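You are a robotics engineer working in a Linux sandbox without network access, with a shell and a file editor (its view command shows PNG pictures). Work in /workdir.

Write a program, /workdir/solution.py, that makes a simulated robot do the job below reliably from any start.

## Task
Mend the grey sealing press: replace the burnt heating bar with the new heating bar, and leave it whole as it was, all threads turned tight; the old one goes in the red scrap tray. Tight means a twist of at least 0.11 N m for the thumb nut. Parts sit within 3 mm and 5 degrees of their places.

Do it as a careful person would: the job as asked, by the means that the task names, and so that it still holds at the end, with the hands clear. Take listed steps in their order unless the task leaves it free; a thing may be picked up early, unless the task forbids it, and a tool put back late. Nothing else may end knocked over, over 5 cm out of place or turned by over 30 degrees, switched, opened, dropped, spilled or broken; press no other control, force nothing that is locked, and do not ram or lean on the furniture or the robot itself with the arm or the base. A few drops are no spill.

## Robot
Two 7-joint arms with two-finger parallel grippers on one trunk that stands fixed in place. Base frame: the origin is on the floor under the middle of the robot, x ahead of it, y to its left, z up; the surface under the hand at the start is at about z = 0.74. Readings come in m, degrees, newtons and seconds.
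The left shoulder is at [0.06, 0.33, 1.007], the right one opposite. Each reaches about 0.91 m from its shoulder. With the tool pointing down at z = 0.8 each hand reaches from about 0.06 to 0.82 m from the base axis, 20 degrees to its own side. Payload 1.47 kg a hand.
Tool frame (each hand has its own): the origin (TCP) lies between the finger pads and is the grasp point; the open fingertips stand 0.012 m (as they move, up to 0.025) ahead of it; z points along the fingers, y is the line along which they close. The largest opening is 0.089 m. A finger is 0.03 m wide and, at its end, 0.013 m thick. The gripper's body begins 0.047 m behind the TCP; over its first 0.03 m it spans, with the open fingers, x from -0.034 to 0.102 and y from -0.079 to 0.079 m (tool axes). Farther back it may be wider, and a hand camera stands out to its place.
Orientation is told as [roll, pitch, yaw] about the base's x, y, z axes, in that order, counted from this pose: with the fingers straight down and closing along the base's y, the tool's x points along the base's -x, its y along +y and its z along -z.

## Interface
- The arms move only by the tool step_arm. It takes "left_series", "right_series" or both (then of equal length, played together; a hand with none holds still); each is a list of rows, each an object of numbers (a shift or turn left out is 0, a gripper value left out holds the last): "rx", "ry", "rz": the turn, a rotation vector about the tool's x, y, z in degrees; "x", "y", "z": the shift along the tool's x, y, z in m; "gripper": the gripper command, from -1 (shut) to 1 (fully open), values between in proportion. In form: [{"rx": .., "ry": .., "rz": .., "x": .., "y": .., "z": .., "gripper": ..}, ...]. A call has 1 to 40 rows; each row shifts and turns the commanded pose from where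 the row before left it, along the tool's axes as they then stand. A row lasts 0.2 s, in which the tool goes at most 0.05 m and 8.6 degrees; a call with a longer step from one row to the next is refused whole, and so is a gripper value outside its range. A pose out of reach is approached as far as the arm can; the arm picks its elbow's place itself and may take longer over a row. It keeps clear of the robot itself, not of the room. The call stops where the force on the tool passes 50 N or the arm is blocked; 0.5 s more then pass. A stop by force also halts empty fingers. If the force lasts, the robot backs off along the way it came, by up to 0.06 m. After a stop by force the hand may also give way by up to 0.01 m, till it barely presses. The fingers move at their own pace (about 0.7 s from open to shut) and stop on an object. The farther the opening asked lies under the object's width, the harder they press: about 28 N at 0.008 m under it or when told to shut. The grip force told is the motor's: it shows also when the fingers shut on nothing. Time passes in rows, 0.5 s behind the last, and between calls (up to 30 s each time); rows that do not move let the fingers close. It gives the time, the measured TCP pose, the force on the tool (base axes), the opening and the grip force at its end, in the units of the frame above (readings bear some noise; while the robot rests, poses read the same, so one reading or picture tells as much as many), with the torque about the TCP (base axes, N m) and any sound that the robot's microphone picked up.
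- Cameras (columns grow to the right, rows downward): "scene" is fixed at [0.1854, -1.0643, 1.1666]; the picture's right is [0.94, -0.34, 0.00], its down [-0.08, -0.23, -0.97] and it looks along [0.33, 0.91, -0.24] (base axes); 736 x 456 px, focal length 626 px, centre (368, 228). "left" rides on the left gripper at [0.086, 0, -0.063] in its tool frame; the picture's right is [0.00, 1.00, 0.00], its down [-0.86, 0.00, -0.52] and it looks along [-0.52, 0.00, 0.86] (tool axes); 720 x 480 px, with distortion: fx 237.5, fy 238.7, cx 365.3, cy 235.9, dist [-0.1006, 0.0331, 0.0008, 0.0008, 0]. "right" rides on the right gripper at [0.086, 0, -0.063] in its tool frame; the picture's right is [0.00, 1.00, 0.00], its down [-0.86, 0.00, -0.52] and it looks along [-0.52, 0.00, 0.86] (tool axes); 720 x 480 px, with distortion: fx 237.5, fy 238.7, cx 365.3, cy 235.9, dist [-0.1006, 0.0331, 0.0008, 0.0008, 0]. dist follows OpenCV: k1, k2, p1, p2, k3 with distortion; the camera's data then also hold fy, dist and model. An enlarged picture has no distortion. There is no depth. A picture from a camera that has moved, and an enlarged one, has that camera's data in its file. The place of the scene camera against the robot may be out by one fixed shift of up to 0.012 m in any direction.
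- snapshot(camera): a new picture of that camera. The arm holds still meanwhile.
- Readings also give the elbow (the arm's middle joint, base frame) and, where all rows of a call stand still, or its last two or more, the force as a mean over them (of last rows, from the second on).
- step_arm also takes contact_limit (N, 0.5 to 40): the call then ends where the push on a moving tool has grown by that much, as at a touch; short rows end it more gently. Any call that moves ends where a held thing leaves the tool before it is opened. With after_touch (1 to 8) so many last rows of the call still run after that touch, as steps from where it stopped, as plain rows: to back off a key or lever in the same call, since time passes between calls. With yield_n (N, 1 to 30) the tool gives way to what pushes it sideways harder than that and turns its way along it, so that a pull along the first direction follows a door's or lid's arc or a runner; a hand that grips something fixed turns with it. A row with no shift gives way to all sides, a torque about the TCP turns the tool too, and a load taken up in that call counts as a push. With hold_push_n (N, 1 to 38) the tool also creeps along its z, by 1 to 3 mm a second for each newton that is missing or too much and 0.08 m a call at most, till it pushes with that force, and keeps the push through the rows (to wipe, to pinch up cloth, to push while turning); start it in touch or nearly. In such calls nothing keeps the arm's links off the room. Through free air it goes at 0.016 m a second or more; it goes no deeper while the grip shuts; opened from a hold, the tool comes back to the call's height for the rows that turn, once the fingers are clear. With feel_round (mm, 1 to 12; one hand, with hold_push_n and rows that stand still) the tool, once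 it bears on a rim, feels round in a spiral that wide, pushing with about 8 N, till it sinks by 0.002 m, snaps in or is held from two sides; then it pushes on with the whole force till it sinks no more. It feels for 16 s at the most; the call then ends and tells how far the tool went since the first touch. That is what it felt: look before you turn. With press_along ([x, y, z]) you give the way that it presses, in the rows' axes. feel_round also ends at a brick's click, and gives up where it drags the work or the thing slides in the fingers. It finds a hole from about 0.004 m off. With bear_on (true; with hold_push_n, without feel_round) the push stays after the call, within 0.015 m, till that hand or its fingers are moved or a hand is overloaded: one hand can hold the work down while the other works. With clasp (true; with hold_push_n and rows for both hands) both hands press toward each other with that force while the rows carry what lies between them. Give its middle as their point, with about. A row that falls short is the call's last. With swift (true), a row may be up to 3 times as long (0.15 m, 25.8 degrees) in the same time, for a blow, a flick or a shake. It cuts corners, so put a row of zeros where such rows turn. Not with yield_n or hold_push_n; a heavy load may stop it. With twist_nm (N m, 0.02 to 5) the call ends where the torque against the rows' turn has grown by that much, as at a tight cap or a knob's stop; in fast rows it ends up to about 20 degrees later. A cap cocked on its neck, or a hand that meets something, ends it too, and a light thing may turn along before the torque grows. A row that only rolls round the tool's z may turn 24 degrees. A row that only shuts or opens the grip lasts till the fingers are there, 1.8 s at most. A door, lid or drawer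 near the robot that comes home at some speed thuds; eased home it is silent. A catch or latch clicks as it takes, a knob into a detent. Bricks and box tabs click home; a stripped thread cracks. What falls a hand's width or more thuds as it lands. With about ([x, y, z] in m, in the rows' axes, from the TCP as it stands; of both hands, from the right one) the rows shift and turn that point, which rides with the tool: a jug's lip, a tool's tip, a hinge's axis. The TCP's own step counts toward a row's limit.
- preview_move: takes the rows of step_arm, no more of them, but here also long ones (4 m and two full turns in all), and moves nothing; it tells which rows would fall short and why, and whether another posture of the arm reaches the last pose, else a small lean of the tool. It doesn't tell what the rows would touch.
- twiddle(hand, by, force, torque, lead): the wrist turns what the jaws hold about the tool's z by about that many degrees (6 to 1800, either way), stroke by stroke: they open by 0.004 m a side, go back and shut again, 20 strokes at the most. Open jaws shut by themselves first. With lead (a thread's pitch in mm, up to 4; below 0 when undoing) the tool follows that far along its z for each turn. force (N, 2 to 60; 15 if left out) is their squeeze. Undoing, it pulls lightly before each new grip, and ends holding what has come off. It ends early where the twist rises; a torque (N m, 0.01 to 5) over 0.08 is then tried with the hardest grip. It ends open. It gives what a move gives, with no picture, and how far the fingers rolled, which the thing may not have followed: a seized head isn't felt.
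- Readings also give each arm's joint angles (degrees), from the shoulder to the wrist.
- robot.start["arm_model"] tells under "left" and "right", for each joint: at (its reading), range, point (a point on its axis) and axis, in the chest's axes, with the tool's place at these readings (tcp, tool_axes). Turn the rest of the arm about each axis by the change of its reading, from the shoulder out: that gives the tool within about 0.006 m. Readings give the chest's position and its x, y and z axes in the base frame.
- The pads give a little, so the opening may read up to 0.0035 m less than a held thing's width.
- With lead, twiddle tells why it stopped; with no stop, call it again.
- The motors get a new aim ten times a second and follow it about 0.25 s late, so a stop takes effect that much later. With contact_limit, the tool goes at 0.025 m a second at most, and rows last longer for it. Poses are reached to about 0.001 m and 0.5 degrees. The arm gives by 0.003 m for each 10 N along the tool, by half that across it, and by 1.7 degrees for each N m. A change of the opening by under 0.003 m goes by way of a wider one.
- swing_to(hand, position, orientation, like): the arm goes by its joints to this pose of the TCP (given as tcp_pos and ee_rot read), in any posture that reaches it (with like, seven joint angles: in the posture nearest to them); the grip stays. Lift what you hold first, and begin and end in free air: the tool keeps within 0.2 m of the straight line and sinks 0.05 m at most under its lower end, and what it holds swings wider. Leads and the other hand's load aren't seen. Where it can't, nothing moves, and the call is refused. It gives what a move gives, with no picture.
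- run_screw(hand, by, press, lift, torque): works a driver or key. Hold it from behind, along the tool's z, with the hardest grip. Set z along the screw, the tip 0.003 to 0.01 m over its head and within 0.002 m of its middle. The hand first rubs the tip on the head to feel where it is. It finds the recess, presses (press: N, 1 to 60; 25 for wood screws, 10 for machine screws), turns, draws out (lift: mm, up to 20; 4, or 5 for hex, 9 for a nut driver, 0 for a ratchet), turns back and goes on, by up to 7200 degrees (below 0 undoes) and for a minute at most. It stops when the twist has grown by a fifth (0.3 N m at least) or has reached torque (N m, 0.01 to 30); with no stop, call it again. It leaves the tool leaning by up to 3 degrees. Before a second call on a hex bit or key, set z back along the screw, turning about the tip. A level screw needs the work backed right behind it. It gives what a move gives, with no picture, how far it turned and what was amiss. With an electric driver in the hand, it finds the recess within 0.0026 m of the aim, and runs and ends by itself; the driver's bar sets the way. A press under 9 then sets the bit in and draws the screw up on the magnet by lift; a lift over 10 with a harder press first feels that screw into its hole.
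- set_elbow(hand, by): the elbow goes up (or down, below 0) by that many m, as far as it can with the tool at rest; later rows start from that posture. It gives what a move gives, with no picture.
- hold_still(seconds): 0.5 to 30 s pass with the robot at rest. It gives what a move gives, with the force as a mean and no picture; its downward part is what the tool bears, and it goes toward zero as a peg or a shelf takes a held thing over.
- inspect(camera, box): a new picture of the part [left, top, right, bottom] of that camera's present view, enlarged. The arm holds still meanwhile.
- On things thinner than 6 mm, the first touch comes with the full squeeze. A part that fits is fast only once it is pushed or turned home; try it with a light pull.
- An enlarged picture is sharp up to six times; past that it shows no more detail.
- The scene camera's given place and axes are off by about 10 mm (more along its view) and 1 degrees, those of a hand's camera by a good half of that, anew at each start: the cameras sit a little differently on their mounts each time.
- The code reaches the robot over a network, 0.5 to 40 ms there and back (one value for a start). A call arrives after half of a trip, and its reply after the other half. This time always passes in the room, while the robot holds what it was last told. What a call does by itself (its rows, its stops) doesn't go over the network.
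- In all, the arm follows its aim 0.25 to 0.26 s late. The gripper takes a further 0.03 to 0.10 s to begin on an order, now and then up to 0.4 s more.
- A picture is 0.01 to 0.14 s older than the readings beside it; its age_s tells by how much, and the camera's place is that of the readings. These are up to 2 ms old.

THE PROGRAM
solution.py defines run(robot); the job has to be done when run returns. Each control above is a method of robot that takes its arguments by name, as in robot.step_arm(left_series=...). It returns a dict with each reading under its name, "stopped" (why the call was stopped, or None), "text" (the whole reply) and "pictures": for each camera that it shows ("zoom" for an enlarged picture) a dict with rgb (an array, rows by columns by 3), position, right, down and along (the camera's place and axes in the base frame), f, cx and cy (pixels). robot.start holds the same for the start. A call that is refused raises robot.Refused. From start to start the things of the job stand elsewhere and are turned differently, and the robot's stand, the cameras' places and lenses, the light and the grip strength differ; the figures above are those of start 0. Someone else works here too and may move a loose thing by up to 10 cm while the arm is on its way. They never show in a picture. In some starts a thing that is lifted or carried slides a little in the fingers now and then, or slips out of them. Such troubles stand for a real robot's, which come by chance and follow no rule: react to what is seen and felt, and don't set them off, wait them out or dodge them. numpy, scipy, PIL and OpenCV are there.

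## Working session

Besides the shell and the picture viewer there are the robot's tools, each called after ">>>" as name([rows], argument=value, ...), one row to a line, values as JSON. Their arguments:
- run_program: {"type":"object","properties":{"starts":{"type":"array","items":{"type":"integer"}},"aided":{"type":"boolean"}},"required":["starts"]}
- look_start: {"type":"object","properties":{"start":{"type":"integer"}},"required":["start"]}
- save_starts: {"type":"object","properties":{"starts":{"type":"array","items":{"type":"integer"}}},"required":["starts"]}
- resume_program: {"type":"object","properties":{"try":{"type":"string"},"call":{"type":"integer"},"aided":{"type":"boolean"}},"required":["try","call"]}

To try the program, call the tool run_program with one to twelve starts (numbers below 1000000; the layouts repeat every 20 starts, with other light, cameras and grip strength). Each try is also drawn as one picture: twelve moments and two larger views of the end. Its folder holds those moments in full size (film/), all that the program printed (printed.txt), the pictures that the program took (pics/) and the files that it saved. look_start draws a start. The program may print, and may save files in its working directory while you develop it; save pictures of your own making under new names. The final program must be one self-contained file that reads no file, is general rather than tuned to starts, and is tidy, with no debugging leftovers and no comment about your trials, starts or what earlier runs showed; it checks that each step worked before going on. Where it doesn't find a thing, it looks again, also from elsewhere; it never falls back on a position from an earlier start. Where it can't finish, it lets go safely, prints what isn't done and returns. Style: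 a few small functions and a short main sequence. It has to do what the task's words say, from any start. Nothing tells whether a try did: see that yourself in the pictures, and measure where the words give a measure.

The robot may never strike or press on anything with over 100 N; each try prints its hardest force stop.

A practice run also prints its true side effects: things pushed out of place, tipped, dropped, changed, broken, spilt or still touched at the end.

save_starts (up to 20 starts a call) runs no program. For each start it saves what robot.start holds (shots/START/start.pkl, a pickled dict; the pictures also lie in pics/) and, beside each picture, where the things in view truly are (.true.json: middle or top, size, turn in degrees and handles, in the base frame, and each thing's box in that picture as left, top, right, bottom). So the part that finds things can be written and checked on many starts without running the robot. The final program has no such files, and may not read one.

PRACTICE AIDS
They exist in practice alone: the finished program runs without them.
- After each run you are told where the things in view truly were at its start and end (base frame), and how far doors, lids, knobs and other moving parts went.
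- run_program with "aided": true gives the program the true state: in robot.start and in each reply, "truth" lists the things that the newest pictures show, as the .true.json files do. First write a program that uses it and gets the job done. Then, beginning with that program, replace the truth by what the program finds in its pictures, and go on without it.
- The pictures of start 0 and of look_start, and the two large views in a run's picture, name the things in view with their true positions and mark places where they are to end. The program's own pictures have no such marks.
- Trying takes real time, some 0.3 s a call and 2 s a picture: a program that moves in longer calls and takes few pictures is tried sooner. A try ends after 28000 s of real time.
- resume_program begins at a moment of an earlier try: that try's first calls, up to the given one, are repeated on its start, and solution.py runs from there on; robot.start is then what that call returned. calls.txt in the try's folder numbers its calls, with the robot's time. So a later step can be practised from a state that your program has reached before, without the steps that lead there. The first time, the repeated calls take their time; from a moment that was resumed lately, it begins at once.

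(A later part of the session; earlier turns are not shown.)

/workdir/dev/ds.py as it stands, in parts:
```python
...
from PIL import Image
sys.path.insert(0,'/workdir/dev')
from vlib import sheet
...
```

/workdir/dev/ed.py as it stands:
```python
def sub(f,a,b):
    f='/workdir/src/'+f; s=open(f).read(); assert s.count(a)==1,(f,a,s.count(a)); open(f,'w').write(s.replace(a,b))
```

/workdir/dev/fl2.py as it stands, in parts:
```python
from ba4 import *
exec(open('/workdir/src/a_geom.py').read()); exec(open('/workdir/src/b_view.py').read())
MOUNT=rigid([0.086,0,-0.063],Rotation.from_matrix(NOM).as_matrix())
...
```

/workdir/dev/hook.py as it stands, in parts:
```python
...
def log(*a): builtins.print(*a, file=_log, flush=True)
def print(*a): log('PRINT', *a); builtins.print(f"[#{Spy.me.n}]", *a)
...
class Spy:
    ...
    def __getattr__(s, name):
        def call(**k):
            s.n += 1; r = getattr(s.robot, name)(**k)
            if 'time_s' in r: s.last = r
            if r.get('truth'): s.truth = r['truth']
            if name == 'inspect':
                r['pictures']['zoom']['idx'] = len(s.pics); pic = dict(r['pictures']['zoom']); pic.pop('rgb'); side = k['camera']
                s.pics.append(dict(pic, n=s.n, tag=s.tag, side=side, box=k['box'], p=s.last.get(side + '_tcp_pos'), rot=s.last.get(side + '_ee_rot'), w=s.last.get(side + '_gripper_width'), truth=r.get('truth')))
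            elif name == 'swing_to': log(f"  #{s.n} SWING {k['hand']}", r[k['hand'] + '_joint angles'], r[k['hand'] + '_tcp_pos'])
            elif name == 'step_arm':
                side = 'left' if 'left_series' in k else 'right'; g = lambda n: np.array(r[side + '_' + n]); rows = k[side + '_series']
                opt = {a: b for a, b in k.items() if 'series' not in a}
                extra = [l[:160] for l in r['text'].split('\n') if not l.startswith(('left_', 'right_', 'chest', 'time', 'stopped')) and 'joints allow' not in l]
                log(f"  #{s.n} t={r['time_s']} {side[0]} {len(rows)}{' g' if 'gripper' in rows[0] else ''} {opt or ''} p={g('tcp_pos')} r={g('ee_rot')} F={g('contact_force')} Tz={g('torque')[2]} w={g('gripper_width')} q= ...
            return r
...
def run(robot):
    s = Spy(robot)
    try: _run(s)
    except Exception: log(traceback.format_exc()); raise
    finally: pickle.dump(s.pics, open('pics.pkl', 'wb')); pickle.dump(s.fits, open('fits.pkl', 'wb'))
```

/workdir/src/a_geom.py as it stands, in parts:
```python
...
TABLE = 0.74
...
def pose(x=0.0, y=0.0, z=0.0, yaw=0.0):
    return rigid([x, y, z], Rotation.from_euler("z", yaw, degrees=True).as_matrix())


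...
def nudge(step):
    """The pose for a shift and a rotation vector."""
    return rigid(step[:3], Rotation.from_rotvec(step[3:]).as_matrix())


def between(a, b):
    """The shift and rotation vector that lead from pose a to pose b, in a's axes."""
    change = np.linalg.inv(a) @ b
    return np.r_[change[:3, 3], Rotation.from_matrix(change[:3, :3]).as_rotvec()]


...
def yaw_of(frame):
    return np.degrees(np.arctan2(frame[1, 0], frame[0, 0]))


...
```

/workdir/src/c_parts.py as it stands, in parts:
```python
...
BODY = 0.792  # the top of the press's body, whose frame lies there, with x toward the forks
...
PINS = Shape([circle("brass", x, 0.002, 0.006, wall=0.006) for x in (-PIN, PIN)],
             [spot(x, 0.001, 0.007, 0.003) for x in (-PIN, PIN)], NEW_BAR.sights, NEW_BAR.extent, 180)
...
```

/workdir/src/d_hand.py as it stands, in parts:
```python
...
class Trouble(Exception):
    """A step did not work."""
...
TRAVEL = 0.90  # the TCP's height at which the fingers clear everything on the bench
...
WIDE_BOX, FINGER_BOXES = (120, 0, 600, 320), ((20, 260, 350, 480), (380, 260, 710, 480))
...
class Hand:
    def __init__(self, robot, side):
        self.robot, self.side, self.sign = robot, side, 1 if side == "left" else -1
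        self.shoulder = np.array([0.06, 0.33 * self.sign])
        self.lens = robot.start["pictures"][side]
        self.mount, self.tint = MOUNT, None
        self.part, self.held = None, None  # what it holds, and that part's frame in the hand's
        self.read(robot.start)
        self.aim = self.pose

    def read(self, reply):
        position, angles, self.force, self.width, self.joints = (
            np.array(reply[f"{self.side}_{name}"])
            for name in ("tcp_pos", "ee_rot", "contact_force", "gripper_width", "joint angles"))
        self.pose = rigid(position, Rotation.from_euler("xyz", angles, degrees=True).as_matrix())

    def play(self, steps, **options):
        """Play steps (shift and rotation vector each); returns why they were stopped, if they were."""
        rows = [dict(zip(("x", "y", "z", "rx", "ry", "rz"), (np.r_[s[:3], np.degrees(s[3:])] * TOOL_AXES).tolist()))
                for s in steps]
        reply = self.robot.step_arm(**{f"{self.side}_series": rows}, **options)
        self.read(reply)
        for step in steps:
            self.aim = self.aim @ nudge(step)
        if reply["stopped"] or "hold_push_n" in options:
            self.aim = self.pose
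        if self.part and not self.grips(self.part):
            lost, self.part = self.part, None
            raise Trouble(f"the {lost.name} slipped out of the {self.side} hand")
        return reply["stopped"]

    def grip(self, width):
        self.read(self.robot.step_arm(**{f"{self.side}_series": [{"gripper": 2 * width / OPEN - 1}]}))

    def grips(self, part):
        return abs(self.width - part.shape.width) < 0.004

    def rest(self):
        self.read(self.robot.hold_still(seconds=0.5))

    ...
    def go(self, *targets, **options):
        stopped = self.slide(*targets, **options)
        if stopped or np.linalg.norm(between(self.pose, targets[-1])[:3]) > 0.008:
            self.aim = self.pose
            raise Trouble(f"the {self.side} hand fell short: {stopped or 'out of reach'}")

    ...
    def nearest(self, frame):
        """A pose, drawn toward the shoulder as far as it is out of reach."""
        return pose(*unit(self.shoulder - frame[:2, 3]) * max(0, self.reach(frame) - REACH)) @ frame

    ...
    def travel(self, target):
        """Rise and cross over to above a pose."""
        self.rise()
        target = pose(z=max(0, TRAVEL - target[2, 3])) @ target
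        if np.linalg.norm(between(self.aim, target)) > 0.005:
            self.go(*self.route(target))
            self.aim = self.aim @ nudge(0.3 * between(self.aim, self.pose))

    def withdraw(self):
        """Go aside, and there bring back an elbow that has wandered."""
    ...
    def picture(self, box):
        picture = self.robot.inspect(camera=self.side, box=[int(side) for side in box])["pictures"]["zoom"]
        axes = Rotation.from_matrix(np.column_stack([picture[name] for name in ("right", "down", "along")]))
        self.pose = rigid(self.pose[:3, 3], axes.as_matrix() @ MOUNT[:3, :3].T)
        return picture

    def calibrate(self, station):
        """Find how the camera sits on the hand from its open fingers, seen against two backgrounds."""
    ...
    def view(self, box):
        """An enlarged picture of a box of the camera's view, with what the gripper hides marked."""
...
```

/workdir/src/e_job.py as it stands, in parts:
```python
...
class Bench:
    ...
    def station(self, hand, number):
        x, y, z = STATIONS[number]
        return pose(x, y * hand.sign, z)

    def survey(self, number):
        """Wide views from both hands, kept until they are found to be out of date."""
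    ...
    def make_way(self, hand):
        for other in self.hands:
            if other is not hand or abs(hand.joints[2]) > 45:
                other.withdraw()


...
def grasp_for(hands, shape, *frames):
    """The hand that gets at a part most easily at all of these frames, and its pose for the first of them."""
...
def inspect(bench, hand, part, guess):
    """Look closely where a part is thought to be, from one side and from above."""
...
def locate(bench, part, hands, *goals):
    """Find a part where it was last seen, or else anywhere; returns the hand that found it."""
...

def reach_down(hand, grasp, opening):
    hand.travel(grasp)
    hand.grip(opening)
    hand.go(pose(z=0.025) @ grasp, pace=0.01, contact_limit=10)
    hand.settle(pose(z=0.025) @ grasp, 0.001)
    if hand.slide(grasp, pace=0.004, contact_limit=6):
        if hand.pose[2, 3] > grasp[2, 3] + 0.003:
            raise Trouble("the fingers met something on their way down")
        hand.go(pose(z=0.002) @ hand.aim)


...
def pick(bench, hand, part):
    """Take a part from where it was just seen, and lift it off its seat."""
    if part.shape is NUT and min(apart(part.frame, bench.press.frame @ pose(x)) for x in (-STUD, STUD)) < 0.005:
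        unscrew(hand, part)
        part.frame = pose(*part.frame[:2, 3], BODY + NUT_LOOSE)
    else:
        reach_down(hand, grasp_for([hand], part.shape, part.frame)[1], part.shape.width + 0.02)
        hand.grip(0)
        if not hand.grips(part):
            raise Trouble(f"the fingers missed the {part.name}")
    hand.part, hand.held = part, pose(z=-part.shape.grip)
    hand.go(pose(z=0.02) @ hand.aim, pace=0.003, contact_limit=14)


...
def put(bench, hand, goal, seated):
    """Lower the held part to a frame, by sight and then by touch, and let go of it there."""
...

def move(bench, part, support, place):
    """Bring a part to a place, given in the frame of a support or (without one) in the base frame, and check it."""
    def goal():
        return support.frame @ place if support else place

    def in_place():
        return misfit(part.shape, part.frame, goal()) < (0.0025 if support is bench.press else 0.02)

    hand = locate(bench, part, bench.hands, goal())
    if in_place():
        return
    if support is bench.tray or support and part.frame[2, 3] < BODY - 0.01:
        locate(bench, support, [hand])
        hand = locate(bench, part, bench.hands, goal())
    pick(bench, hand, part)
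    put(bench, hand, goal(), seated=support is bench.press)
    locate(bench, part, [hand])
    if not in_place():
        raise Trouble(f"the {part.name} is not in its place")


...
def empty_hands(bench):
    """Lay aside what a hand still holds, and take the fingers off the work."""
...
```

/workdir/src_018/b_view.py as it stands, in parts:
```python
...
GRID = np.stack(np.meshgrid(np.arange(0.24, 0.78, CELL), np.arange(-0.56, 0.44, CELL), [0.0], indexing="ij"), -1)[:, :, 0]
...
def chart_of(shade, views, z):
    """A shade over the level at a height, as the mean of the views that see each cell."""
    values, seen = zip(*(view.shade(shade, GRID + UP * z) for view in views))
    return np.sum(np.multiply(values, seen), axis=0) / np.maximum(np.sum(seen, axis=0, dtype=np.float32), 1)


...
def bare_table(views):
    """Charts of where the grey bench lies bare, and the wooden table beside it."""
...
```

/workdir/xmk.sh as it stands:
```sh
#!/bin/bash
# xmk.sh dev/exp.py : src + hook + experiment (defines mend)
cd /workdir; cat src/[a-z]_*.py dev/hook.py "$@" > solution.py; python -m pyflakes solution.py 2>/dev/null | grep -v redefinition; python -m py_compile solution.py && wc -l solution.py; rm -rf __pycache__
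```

```bash
cd /workdir; grep STEP runs/019_start100/log.txt | cut -c1-110 | head -20; python - <<'EOF'
import sys; sys.path.insert(0,'/workdir/dev')
from ed import sub
sub('a_geom.py','def between(a, b):','''def leaning(roll=0.0, pitch=0.0):
    return nudge(np.radians([0, 0, 0, roll, pitch, 0]))


def levelled(frame):
    return pose(*frame[:3, 3], yaw_of(frame))


def between(a, b):''')
sub('d_hand.py','''        if self.part and not self.grips(self.part):''','''        if self.part and abs(self.width - self.thickness) > 0.003:''')
sub('d_hand.py','''        self.part, self.held = None, None  # what it holds, and that part's frame in the hand's
''','''        self.part, self.held, self.thickness = None, None, None  # what it holds, its frame in the hand's, the opening
''')
sub('d_hand.py','''    def rest(self):''','''    def take(self, part, frame):
        """Shut the fingers on a part that has a frame."""
        self.grip(0)
        if self.width < 0.005:
            raise Trouble(f"the fingers missed the {part.name}")
        self.part, self.held, self.thickness = part, np.linalg.inv(self.aim) @ frame, self.width

    def rest(self):''')
sub('e_job.py','''    hand.part, hand.held = part, pose(z=-part.shape.grip)
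''','''    hand.part, hand.held, hand.thickness = part, pose(z=-part.shape.grip), hand.width
''')
sub('e_job.py','''def move(bench, part, support, place):''','''def hand_over(bench, giver):
    """Pass a long part, held on its side or back, to the other hand, which takes it from its top; returns that hand."""
    part, taker = giver.part, next(hand for hand in bench.hands if hand is not giver)
    _, sideways, upward = giver.held[:3, 2]
    facing = pose(yaw=180 * (sideways * giver.sign > 0.5))
    giver.travel(MEETING @ facing)
    giver.go(MEETING @ leaning(roll=-giver.sign * np.degrees(np.arccos(upward)) / 2) @ facing)
    frame, along = giver.aim @ giver.held, np.linalg.inv(giver.held)[0, 3]
    grasp = frame @ pose(along - np.copysign(0.05, along), 0, part.shape.grip, 180 * (along < 0))
    back = pose(z=0.18)
    taker.travel(levelled(grasp @ back))
    taker.grip(part.shape.width + 0.03)
    taker.go(grasp @ back, grasp @ pose(z=0.05))
    taker.go(grasp, pace=0.005, contact_limit=8)
    taker.take(part, frame)
    giver.part = None
    giver.grip(giver.width + 0.02)
    giver.go(giver.aim @ back, levelled(giver.aim @ back))
    giver.withdraw()
    taker.go(levelled(grasp))
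    return taker


def move(bench, part, support, place):''')
sub('e_job.py','''

def reach_down(''','''MEETING = pose(0.42, 0, 0.94)  # where the hands pass a part to each other


def reach_down(''')
EOF
cat > dev/xres.py <<'EOF'

def truth_of(name): return [t for t in Spy.me.truth if t['name']==name and 'centre' in t]
def restore(bench):
    """bench state from truth, for resumed practice"""
    for h in bench.hands: h.withdraw()
    for h in bench.hands: h.calibrate(bench.station(h,0))
    T={}; nuts=[]
    for h in bench.hands:
        h.picture(WIDE_BOX)
        for t in Spy.me.truth:
            if 'centre' in t:
                T[t['name']]=t
                if t['name']=='thumb nut' and t['centre'] not in [n['centre'] for n in nuts]: nuts.append(t)
    log(T.keys(), nuts)
    fr=lambda n,z,dy=0: pose(*T[n]['centre'][:2],z,T[n]['yaw']+dy)
    bench.press.frame=fr('grey press body',BODY,180)@pose(-0.0195,-0.004)
    bench.arm.frame=fr('press arm',TABLE,180)@pose(-0.015)
    bench.cover.frame=fr('cloth cover',TABLE); bench.new_bar.frame=fr('new heating bar',0.752); bench.tray.frame=fr('red scrap tray',TABLE)
    bench.old_bar.frame=fr('burnt heating bar',0.744)
    for n,t in zip(bench.nuts,sorted(nuts,key=lambda t:t['centre'][1])): n.frame=pose(*t['centre'][:2],TABLE)
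    for p in (bench.arm,bench.cover,bench.new_bar,bench.old_bar,*bench.nuts): p.parking=p.frame
    views=bench.survey(0); grey,wood=bare_table(views)
    yellow = np.median(chart_of("brass", views, TABLE), axis=0) * (GRID[0, :, 1] > 0)
    bench.bay = GRID[grey, 1].min(), GRID[0, yellow.argmax(), 1]
    bench.press.shape=PINS
def photos(bench,hand,part,tag):
    Spy.me.tag=tag; bench.views.clear(); bench.survey(0); bench.make_way(hand)
    g=grasp_for([hand],part.shape,part.frame)[1]; above=hand.nearest(pose(*g[:2,3],TRAVEL+0.03,yaw_of(g))@pose(0.03))
    for y in (-0.1,0,0.1):
        hand.travel(hand.nearest(above@pose(y=y))); hand.rest(); hand.view((120,20,600,340))
    log('TRUTH',tag,truth_of(part.name)); Spy.me.tag=''
EOF
cat > dev/x2.py <<'EOF'

def mend(bench):
    restore(bench)
    for part in (bench.new_bar,bench.cover,bench.arm):
        w,h=part.shape.width,part.shape.extent[3]*(0.75 if part is bench.arm else 1)
        hand=locate(bench,part,bench.hands)
        for k,angle in enumerate((90,90,180)):
          try:
            hand,grasp=grasp_for(bench.hands,part.shape,part.frame); bench.make_way(hand)
            reach_down(hand,grasp,0.06); hand.take(part,part.frame@pose(z=h/2)@leaning(roll=angle)@pose(z=-(w if angle==90 else h)/2))
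            hand.go(pose(z=0.02)@hand.aim,pace=0.003,contact_limit=14)
            log('HANDOVER',part.name,angle)
            _take=Hand.take
            def take(self,p,f):
                _take(self,p,f); Spy.me.tag='over'; r=bench.robot.inspect(camera='scene',box=[150,0,510,240]); Spy.me.tag=''
                log('  forces',[ (s,Spy.me.last[s+'_contact_force'],Spy.me.last[s+'_joint angles']) for s in('left','right')])
            Hand.take=take
            try: hand=hand_over(bench,hand)
            finally: Hand.take=_take
            put(bench,hand,part.parking,False)
            part.frame=levelled(pose(z=part.parking[2,3]-(hand.aim@hand.held)[2,3])@hand.aim@hand.held)
            if angle==90: w,h=h,w
            photos(bench,hand,part,f'{part.name}{k}')
          except Trouble as e:
            print(e); empty_hands(bench); break
EOF
./xmk.sh dev/xres.py dev/x2.py; sed -i "s/side = k\['camera'\]/side = k['camera']/" dev/hook.py; ./lg.sh 019_start100 338 350 150
```

```text
STEP move #18 t=8.2 ['press arm', '[ 596. -410.  740.] [  0.   0. 174.]']
STEP put #36 t=43.7 ['right', '[ 596. -410.  740.] [  0.   0. 174.]']
STEP move #60 t=94.6 ['thumb nut', '[ 544. -120.  740.] [ 0.  0. 99.]']
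STEP unscrew #67 t=105.1 ['right', 'thumb nut']
STEP put #145 t=225.4 ['right', '[ 544. -120.  740.] [ 0.  0. 99.]']
STEP move #159 t=248.2 ['thumb nut', '[412. 156. 740.] [ 0.  0. 99.]']
STEP unscrew #166 t=258.0 ['left', 'thumb nut']
STEP put #246 t=381.1 ['left', '[412. 156. 740.] [ 0.  0. 99.]']
STEP move #258 t=398.5 ['cloth cover', '[408. -36. 740.] [ 0.  0. 99.]']
STEP put #273 t=416.5 ['left', '[408. -36. 740.] [ 0.  0. 99.]']
STEP move #287 t=433.2 ['burnt heating bar', 'scrap tray', '[0. 0. 4.] [0. 0. 0.]']
STEP put #320 t=473.1 ['right', '[ 567.3 -229.6  744. ] [  0.   0. 178.]']
STEP move #336 t=497.9 ['new heating bar', 'press', '[0. 0. 0.] [0. 0. 0.]']
STEP put #369 t=536.1 ['left', '[625.6  49.3 792. ] [ 0.  -0.  98.4]']
STEP move #388 t=554.2 ['cloth cover', 'press', '[0. 0. 0.] [0. 0. 0.]']
STEP move #422 t=593.7 ['cloth cover', 'press', '[0. 0. 0.] [0. 0. 0.]']
STEP put #468 t=639.7 ['left', '[625.6  49.3 792. ] [ 0.  -0.  98.4]']
STEP move #491 t=661.5 ['thumb nut', 'press', '[-116.    0.    8.] [0. 0. 0.]']
STEP put #519 t=698.2 ['right', '[642.5 -65.5 800. ] [ 0.  -0.  98.4]']
STEP screw_down #534 t=715.4 ['thumb nut']
1048 solution.py
 #338 t=504.5 l 15 p=[0.4311 -0.0215 0.8997] r=[-0.3 0. 102.2] F=[-0.8 0.1 0.5] Tz=0.0 w=0.0889 q=[-2.4 17.4 49.5] 
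 #342 t=506.5 l 2 p=[0.4898 -0.0077 0.9004] r=[-0.1 0. 102.1] F=[-0.5 -0.3 0.7] Tz=0.03 w=0.0889 q=[-1.5 24.5 45.4] 
FIT 30 NEW_BAR loose [484.1 19.7 751.6] [0.4 -0.2 101.4] moved [1.6 -0.5 -0.4] agree [1.0, 1.0] [([0.484, 0.02, 0.756], -79.0, 0)]
FIT 31 NEW_BAR flat [484.2 19.5 752.] [0. 0. 101.4] moved [-0.1 -0. -0.] agree [1.0, 1.0] [([0.484, 0.02, 0.756], -79.0, 0)]
 #346 t=511.4 l 15 p=[0.3597 0.4514 1.0613] r=[-0.3 0.2 60.2] F=[-0.2 0.3 0.7] Tz=0.0 w=0.0889 q=[-27.8 -30.6 4.2] 
 #347 t=515.1 l 16 p=[0.5689 0.0136 0.8998] r=[0.2 -0.3 98.3] F=[-0.8 -0.9 0.1] Tz=-0.04 w=0.0889 q=[0.3 35.1 41.3] 
```

>>> resume_program(try="019_start100", call=337, aided=true)

```text
start 100: the program crashed; ended at 508 s after 0 calls; force stops 0; side effects: none; picture: runs/021_start100/film.png
truly, at the start (base frame, m): grey press body middle [0.619, 0.068, 0.789], turned -82.0 degrees; new heating bar middle [0.484, 0.02, 0.756], turned -79.0 degrees; cloth cover middle [0.626, 0.049, 0.798], turned -82.0 degrees; press arm middle [0.624, 0.064, 0.827], turned -82.0 degrees; thumb nut middle [0.609, 0.164, 0.803], turned -82.0 degrees; thumb nut middle [0.643, -0.066, 0.803], turned -82.0 degrees; scrap tray top [0.567, -0.23, 0.744], turned 178.0 degrees; yellow sample cone middle [0.437, 0.315, 0.806], turned -90.0 degrees; blue sample cone middle [0.513, 0.315, 0.806], turned -90.0 degrees; red sample cone middle [0.589, 0.315, 0.806], turned -90.0 degrees; red scrap tray middle [0.567, -0.23, 0.751], turned 178.0 degrees; cone carrier middle [0.551, 0.315, 0.782], turned -90.0 degrees; card rest middle [0.484, 0.02, 0.746], turned -79.0 degrees; green sample cone middle [0.665, 0.315, 0.806], turned -90.0 degrees; toothpick pot middle [0.426, 0.47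, 0.769], turned -90.0 degrees; leaflet middle [0.828, -0.058, 0.873], turned -93.0 degrees
truly, at the end (base frame, m): grey press body middle [0.62, 0.068, 0.789], turned -82.0 degrees; new heating bar middle [0.484, 0.02, 0.756], turned -79.0 degrees; cloth cover middle [0.413, -0.038, 0.746], turned -81.0 degrees; press arm middle [0.581, -0.409, 0.762], turned -6.0 degrees; thumb nut middle [0.416, 0.16, 0.748], turned -52.0 degrees; thumb nut middle [0.544, -0.119, 0.748], turned -32.0 degrees; burnt heating bar middle [0.567, -0.229, 0.748], turned -2.0 degrees; scrap tray top [0.567, -0.23, 0.744], turned 178.0 degrees; yellow sample cone middle [0.437, 0.315, 0.806], turned -90.0 degrees; toothpick pot middle [0.426, 0.47, 0.769], turned -90.0 degrees; blue sample cone middle [0.513, 0.315, 0.806], turned -90.0 degrees; green t-shirt middle [0.406, -0.585, 0.762]; red sample cone middle [0.589, 0.315, 0.806], turned -90.0 degrees; cone carrier middle [0.551, 0.315, 0.782], turned -90.0 degrees; stand plinth middle [0.587, 0.53, 0.752], turned -90.0 degrees; green sample cone middle [0.665, 0.315, 0.806], turned -90.0 degrees
Traceback (most recent call last):
  File "solution.py", line 990, in run
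    try: _run(s)
         ~~~~^^^
  File "solution.py", line 928, in run
    bench = Bench(robot)
  File "solution.py", line 529, in __init__
    self.hands = [Hand(robot, side) for side in ("left", "right")]
                  ~~~~^^^^^^^^^^^^^
  File "solution.py", line 359, in __init__
    self.lens = robot.start["pictures"][side]
                ~~~~~~~~~~~~~~~~~~~~~~~^^^^^^
KeyError: 'left'
```

```bash
cd /workdir; python - <<'EOF'
h='/workdir/dev/hook.py'; s=open(h).read()
s=s.replace("""    s = Spy(robot)
""","""    s = Spy(robot)
    if not all(k in s.start.get('pictures', {}) for k in ('left', 'right')):
        s.start = dict(s.start, pictures={k: robot.snapshot(camera=k)['pictures'][k] for k in ('left', 'right')})
""")
open(h,'w').write(s)
EOF
./xmk.sh dev/xres.py dev/x2.py
```

```text
1050 solution.py
```

>>> resume_program(try="019_start100", call=337, aided=true)

```text
start 100: the program crashed; ended at 716 s after 130 calls; force stops 0; side effects: bar new is still touched; picture: runs/022_start100/film.png
truly, at the start (base frame, m): grey press body middle [0.619, 0.068, 0.789], turned -82.0 degrees; new heating bar middle [0.484, 0.02, 0.756], turned -79.0 degrees; cloth cover middle [0.626, 0.049, 0.798], turned -82.0 degrees; press arm middle [0.624, 0.064, 0.827], turned -82.0 degrees; thumb nut middle [0.609, 0.164, 0.803], turned -82.0 degrees; thumb nut middle [0.643, -0.066, 0.803], turned -82.0 degrees; scrap tray top [0.567, -0.23, 0.744], turned 178.0 degrees; yellow sample cone middle [0.437, 0.315, 0.806], turned -90.0 degrees; blue sample cone middle [0.513, 0.315, 0.806], turned -90.0 degrees; red sample cone middle [0.589, 0.315, 0.806], turned -90.0 degrees; red scrap tray middle [0.567, -0.23, 0.751], turned 178.0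 degrees; cone carrier middle [0.551, 0.315, 0.782], turned -90.0 degrees; card rest middle [0.484, 0.02, 0.746], turned -79.0 degrees; green sample cone middle [0.665, 0.315, 0.806], turned -90.0 degrees; toothpick pot middle [0.426, 0.47, 0.769], turned -90.0 degrees; leaflet middle [0.828, -0.058, 0.873], turned -93.0 degrees
truly, at the end (base frame, m): grey press body middle [0.62, 0.068, 0.789], turned -82.0 degrees; new heating bar middle [0.421, 0.0, 0.918], turned -180.0 degrees; cloth cover middle [0.413, -0.038, 0.746], turned -81.0 degrees; press arm middle [0.581, -0.409, 0.762], turned -6.0 degrees; thumb nut middle [0.416, 0.16, 0.748], turned -52.0 degrees; thumb nut middle [0.544, -0.119, 0.748], turned -32.0 degrees; burnt heating bar middle [0.567, -0.229, 0.748], turned -2.0 degrees; scrap tray top [0.567, -0.23, 0.744], turned 178.0 degrees; card rest middle [0.485, 0.019, 0.746], turned -79.0 degrees; green t-shirt middle [0.406, -0.585, 0.762]; yellow sample cone middle [0.437, 0.315, 0.806], turned -90.0 degrees; red scrap tray middle [0.567, -0.23, 0.751], turned 178.0 degrees; blue sample cone middle [0.513, 0.315, 0.806], turned -90.0 degrees; red sample cone middle [0.589, 0.315, 0.806], turned -90.0 degrees; cone carrier middle [0.551, 0.315, 0.782], turned -90.0 degrees; green sample cone middle [0.665, 0.315, 0.806], turned -90.0 degrees
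solution.py:815: RuntimeWarning: invalid value encountered in arccos
  giver.go(MEETING @ leaning(roll=-giver.sign * np.degrees(np.arccos(upward)) / 2) @ facing)
  r = _umath_linalg.det(a, signature=signature)
Traceback (most recent call last):
  File "solution.py", line 992, in run
    try: _run(s)
         ~~~~^^^
  File "solution.py", line 930, in run
    mend(bench)
    ~~~~^^^^^^^
  File "solution.py", line 1043, in mend
    try: hand=hand_over(bench,hand)
              ~~~~~~~~~^^^^^^^^^^^^
  File "solution.py", line 815, in hand_over
    giver.go(MEETING @ leaning(roll=-giver.sign * np.degrees(np.arccos(upward)) / 2) @ facing)
    ~~~~~~~~^^^^^^^^^^^^^^^^^^^^^^^^^^^^^^^^^^^^^^^^^^^^^^^^^^^^^^^^^^^^^^^^^^^^^^^^^^^^^^^^^^
  File "solution.py", line 416, in go
    stopped = self.slide(*targets, **options)
  File "solution.py", line 406, in slide
    way = between(path[-1], target)
  File "solution.py", line 43, in between
    return np.r_[change[:3, 3], Rotation.from_matrix(change[:3, :3]).as_rotvec()]
                                ~~~~~~~~~~~~~~~~~~~~^^^^^^^^^^^^^^^^
  File "scipy/spatial/transform/_rotation.pyx", line 1159, in scipy.spatial.transform._rotation.Rotation.from_matrix
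numpy.linalg.LinAlgError: SVD did not converge
```

```bash
cd /workdir; ls; cat mk.sh xmk.sh; wc -l src/*.py; cat src/a_geom.py src/b_view.py
```

```text
dev
lg.sh
m.png
m_scene0.png
m_scene1.png
mk.sh
mont.py
pics
runs
shots
solution.py
src
src_018
start0
summ.py
xmk.sh
#!/bin/bash
cd /workdir; cat src/[a-z]_*.py > solution.py; [ "$1" = final ] || cat dev/hook.py >> solution.py; python -m pyflakes solution.py 2>/dev/null; python -m py_compile solution.py && wc -l solution.py; rm -rf __pycache__
#!/bin/bash
# xmk.sh dev/exp.py : src + hook + experiment (defines mend)
cd /workdir; cat src/[a-z]_*.py dev/hook.py "$@" > solution.py; python -m pyflakes solution.py 2>/dev/null | grep -v redefinition; python -m py_compile solution.py && wc -l solution.py; rm -rf __pycache__
   72 src/a_geom.py
  184 src/b_view.py
   76 src/c_parts.py
  183 src/d_hand.py
  419 src/e_job.py
  934 total
"""Replaces the burnt heating bar of the sealing press.

The press is a stack: body, heating bar on two pins, cloth cover on two studs, two thumb nuts, arm in its forks.
The parts are found with the hand cameras, which are calibrated on their own fingers, and are seated by touch.
"""
import itertools
from dataclasses import dataclass

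import cv2
import numpy as np
from scipy.spatial.transform import Rotation

UP = np.array([0.0, 0.0, 1.0])
TABLE = 0.74


# ---------------------------------------------------------------- poses (4 x 4 matrices)

def pose(x=0.0, y=0.0, z=0.0, yaw=0.0):
    return rigid([x, y, z], Rotation.from_euler("z", yaw, degrees=True).as_matrix())


def rigid(position, axes):
    return np.vstack([np.column_stack([axes, position]), [0, 0, 0, 1]])


def nudge(step):
    """The pose for a shift and a rotation vector."""
    return rigid(step[:3], Rotation.from_rotvec(step[3:]).as_matrix())


def leaning(roll=0.0, pitch=0.0):
    return nudge(np.radians([0, 0, 0, roll, pitch, 0]))


def levelled(frame):
    return pose(*frame[:3, 3], yaw_of(frame))


def between(a, b):
    """The shift and rotation vector that lead from pose a to pose b, in a's axes."""
    change = np.linalg.inv(a) @ b
    return np.r_[change[:3, 3], Rotation.from_matrix(change[:3, :3]).as_rotvec()]


def stages(start, end, pace, turn):
    """Poses on the straight way to an end, at most pace (m) and turn (degrees) apart."""
    way = between(start, end)
    count = int(max(np.linalg.norm(way[:3]) / pace, np.degrees(np.linalg.norm(way[3:])) / turn)) + 1
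    return [start @ nudge(way * (i + 1) / count) for i in range(count)]


def carried(frame, points):
    return np.asarray(points) @ frame[:3, :3].T + frame[:3, 3]


def yaw_of(frame):
    return np.degrees(np.arctan2(frame[1, 0], frame[0, 0]))


def apart(a, b):
    """The level distance between two poses."""
    return np.linalg.norm(a[:2, 3] - b[:2, 3])


def unit(vectors):
    return vectors / np.linalg.norm(vectors, axis=-1, keepdims=True)


def lattice(xs, ys, zs):
    return np.array([(x, y, z) for x in xs for y in ys for z in zs], float)



# ---------------------------------------------------------------- pictures

SHADES = {  # each is low on the bare bench and near 1 on its material
    "brass": lambda r, g, b: (g - b) / np.clip(g, 0.3, 0.8) / 0.6,
    "cloth": lambda r, g, b: np.minimum((r - b) / (r + 0.1), 2 * (g - b) / (g + 0.1)) / 0.36,
    "red": lambda r, g, b: (r - 1.3 * g) / (r + 0.1) / 0.35,
    "black": lambda r, g, b: (0.66 - np.maximum(r, g)) / 0.4,
    "pale": lambda r, g, b: (g - 0.8) / 0.6,
    "dim": lambda r, g, b: (1.1 - r) / 0.6,
    "green": lambda r, g, b: (g - r) / (g + 0.1) / 0.04,
}


def bench_colour(rgb):
    pixels = rgb.reshape(-1, 3).astype(float)
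    grey = (pixels.max(axis=1) < 1.25 * pixels.min(axis=1)) & (pixels.min(axis=1) > 0.6 * np.median(pixels))
    return np.median(pixels[grey], axis=0)


class View:
    """An undistorted picture, white-balanced on the bench, and its camera's pose."""

    def __init__(self, picture, camera, tint):
        self.rgb = (picture["rgb"] / tint).astype(np.float32)
        self.camera, self.eye = camera, camera[:3, 3]
        self.focal = picture["f"]
        self.centre = np.array([picture["cx"], picture["cy"]]) - 0.5
        self.clear = np.ones(self.rgb.shape[:2], np.float32)

    def pixels(self, points):
        local = carried(np.linalg.inv(self.camera), points)
        return (self.centre + self.focal * local[..., :2] / np.maximum(local[..., 2:], 0.005)).astype(np.float32)

    def hide(self, points):
        cv2.fillConvexPoly(self.clear, cv2.convexHull(self.pixels(points).astype(np.int32)), 0)

    def colours(self, points):
        """The colours at a 2-D array of points, and which of these are in sight."""
        at = self.pixels(points)
        return cv2.remap(self.rgb, at, None, cv2.INTER_LINEAR), cv2.remap(self.clear, at, None, cv2.INTER_LINEAR) > 0.99

    def shade(self, name, points):
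        rgb, seen = self.colours(points)
        return np.clip(SHADES[name](*np.moveaxis(rgb, -1, 0)), 0, 1), seen


# ---------------------------------------------------------------- outlines and their fit to close pictures

@dataclass
class Outline:
    """Points on an edge, run anticlockwise round a shade."""
    shade: str
    points: np.ndarray
    tangents: np.ndarray
    wall: float = 0.0  # the height of the side below the edge
    rounding: float = 0.0  # the radius by which the surface stands off from the points


def lines(shade, segments, **options):
    segments = np.array(segments, float)
    points = np.concatenate([np.linspace(start, end, 24) for start, end in segments])
    return Outline(shade, points, np.repeat(unit(segments[:, 1] - segments[:, 0]), 24, axis=0), **options)


def sides(shade, back, front, y, z, **options):
    return lines(shade, [[(back, -y, z), (front, -y, z)], [(front, y, z), (back, y, z)]], **options)


def ends(shade, back, front, y, z, **options):
    return lines(shade, [[(back, y, z), (back, -y, z)], [(front, -y, z), (front, y, z)]], **options)


def ring(x, radius, z, count):
    angles = np.linspace(0, 2 * np.pi, count, endpoint=False)
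    return np.column_stack([x + radius * np.cos(angles), radius * np.sin(angles), np.full(count, z)])


def circle(shade, x, radius, z, **options):
    return Outline(shade, ring(x, radius, z, 32), np.cross(UP, ring(0, 1, 0, 32)), **options)


def edges(outline, frame, view, reach):
    """Look across the outline for its edge: the points in sight, the ways across, the offsets, the contrasts."""
    points, tangents = carried(frame, outline.points), outline.tangents @ frame[:3, :3].T
    facing = np.sum(np.cross(tangents, frame[:3, 2]) * (view.eye - points), axis=1) > 0
    points = points - np.outer(facing * outline.wall, frame[:3, 2])
    across = unit(np.cross(points - view.eye, tangents))
    points = points + outline.rounding * across
    offsets = np.linspace(-1.5 * reach, 1.5 * reach, 61)
    profile, seen = view.shade(outline.shade, points[:, None] + offsets[:, None] * across[:, None])
    fall = cv2.filter2D(profile, -1, np.array([[1, 2, 2, 1, 0, -1, -2, -2, -1]]) / 6)[:, 10:-10]
    near = fall >= 0.7 * fall.max(axis=1, keepdims=True)
    near &= np.abs(np.arange(41) - fall.argmax(axis=1)[:, None]) < 8
    offset = np.sum(near * fall * offsets[10:-10], axis=1) / np.maximum(np.sum(near * fall, axis=1), 1e-6)
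    seen = seen[:, 10:-10].all(axis=1)
    return points[seen], across[seen], offset[seen], fall.max(axis=1)[seen]


def agreement(outlines, frame, views):
    """The share of its points in sight that lie on an edge, for the worst of the outlines."""
    shares = []
    for outline in outlines:
        _, _, offset, contrast = map(np.concatenate, zip(*(edges(outline, frame, view, 0.002) for view in views)))
        shares.append(np.sum((np.abs(offset) < 0.0009) & (contrast > 0.08)) / max(len(offset), 16))
    return min(shares)


def fit(outlines, views, start, freedom, reach):
    """Shift and turn a frame, by about its freedom (m, degrees), till its outlines lie on edges within reach."""
    stiffness = 0.0003 / np.maximum(np.r_[freedom[:3], np.radians(freedom[3:])], 1e-7)
    frame = start
    for reach in np.r_[reach, np.geomspace(reach, 0.001, 6), 0.001]:
        found = [edges(outline, frame, view, reach) for view in views for outline in outlines]
        points, across, offset, contrast = map(np.concatenate, zip(*found))
        slopes = np.hstack([across @ frame[:3, :3], np.cross(points - frame[:3, 3], across) @ frame[:3, :3]])
        step = np.zeros(6)
        for scale in (1.0, 0.5, 0.25, 0.15, 0.15):
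            miss = offset - slopes @ step
            weight = np.clip(contrast / 0.2, 0, 1) / (1 + (miss / (scale * reach)) ** 2)
            step = np.linalg.solve(slopes.T * weight @ slopes + np.diag(stiffness ** 2),
                                   slopes.T * weight @ offset - stiffness ** 2 * between(start, frame))
        frame = frame @ nudge(step)
    return frame


# ---------------------------------------------------------------- charts of the bench, from wide pictures

CELL = 0.002
GRID = np.stack(np.meshgrid(np.arange(0.24, 0.78, CELL), np.arange(-0.56, 0.44, CELL), [0.0], indexing="ij"), -1)[:, :, 0]


def distances(point):
    return np.linalg.norm(GRID[..., :2] - point[:2], axis=-1)


def shifted(chart, offsets):
    """For each offset, the chart as read that far from each of its cells."""
    cells = np.round(offsets[:, :2] / CELL).astype(int)
    margin, (rows, columns) = np.abs(cells).max(), chart.shape
    padded = np.pad(chart, margin)
    return [padded[i:i + rows, j:j + columns] for i, j in cells + margin]


def best_frame(scores, z):
    """The highest score of (yaw, chart of scores) pairs, and its frame."""
    score, cell, yaw = max((chart.max(), chart.argmax(), yaw) for yaw, chart in scores)
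    return score, pose(*GRID.reshape(-1, 3)[cell, :2], z, yaw)


def chart_of(shade, views, z):
    """A shade over the level at a height, as the mean of the views that see each cell."""
    values, seen = zip(*(view.shade(shade, GRID + UP * z) for view in views))
    return np.sum(np.multiply(values, seen), axis=0) / np.maximum(np.sum(seen, axis=0, dtype=np.float32), 1)


def search(shape, views, z, bias):
    """Where a shape that lies at a height shows all of its marks best: the score and the frame."""
    charts = [chart_of(shade, views, z + on[0, 2]) for shade, on, _ in shape.marks]

    def score(turn):
        return np.min([sum(shifted(chart, carried(turn, on))) / len(on) - sum(shifted(chart, carried(turn, off))) / len(off)
                       for chart, (_, on, off) in zip(charts, shape.marks)], axis=0)

    return best_frame(((yaw, score(pose(yaw=yaw)) + bias) for yaw in range(0, shape.period, 3)), z)


def bare_table(views):
    """Charts of where the grey bench lies bare, and the wooden table beside it."""
    bench, wood = np.zeros((2, *GRID.shape[:2]), bool)
    for view in views:
        rgb, seen = view.colours(GRID + UP * TABLE)
        r, g, b = np.moveaxis(cv2.GaussianBlur(rgb, (0, 0), 1) + 0.01, -1, 0)
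        smooth = np.hypot(*np.gradient(np.log(g))) < 0.02
        bench |= wide_patches(seen & smooth & (np.abs(r / b - 1) < 0.12) & (g > 0.7))
        wood |= wide_patches(seen & (np.abs(r / g - 1.25) < 0.22) & (np.abs(b / g - 0.65) < 0.18) & (g > 0.55))
    return bench, wood


def wide_patches(chart):
    opened = cv2.morphologyEx(chart.astype(np.uint8), cv2.MORPH_OPEN, np.ones((7, 7)))
    _, labels, stats, _ = cv2.connectedComponentsWithStats(opened, connectivity=4)
    return (labels > 0) & (stats[labels, cv2.CC_STAT_AREA] * CELL ** 2 > 0.015)
```

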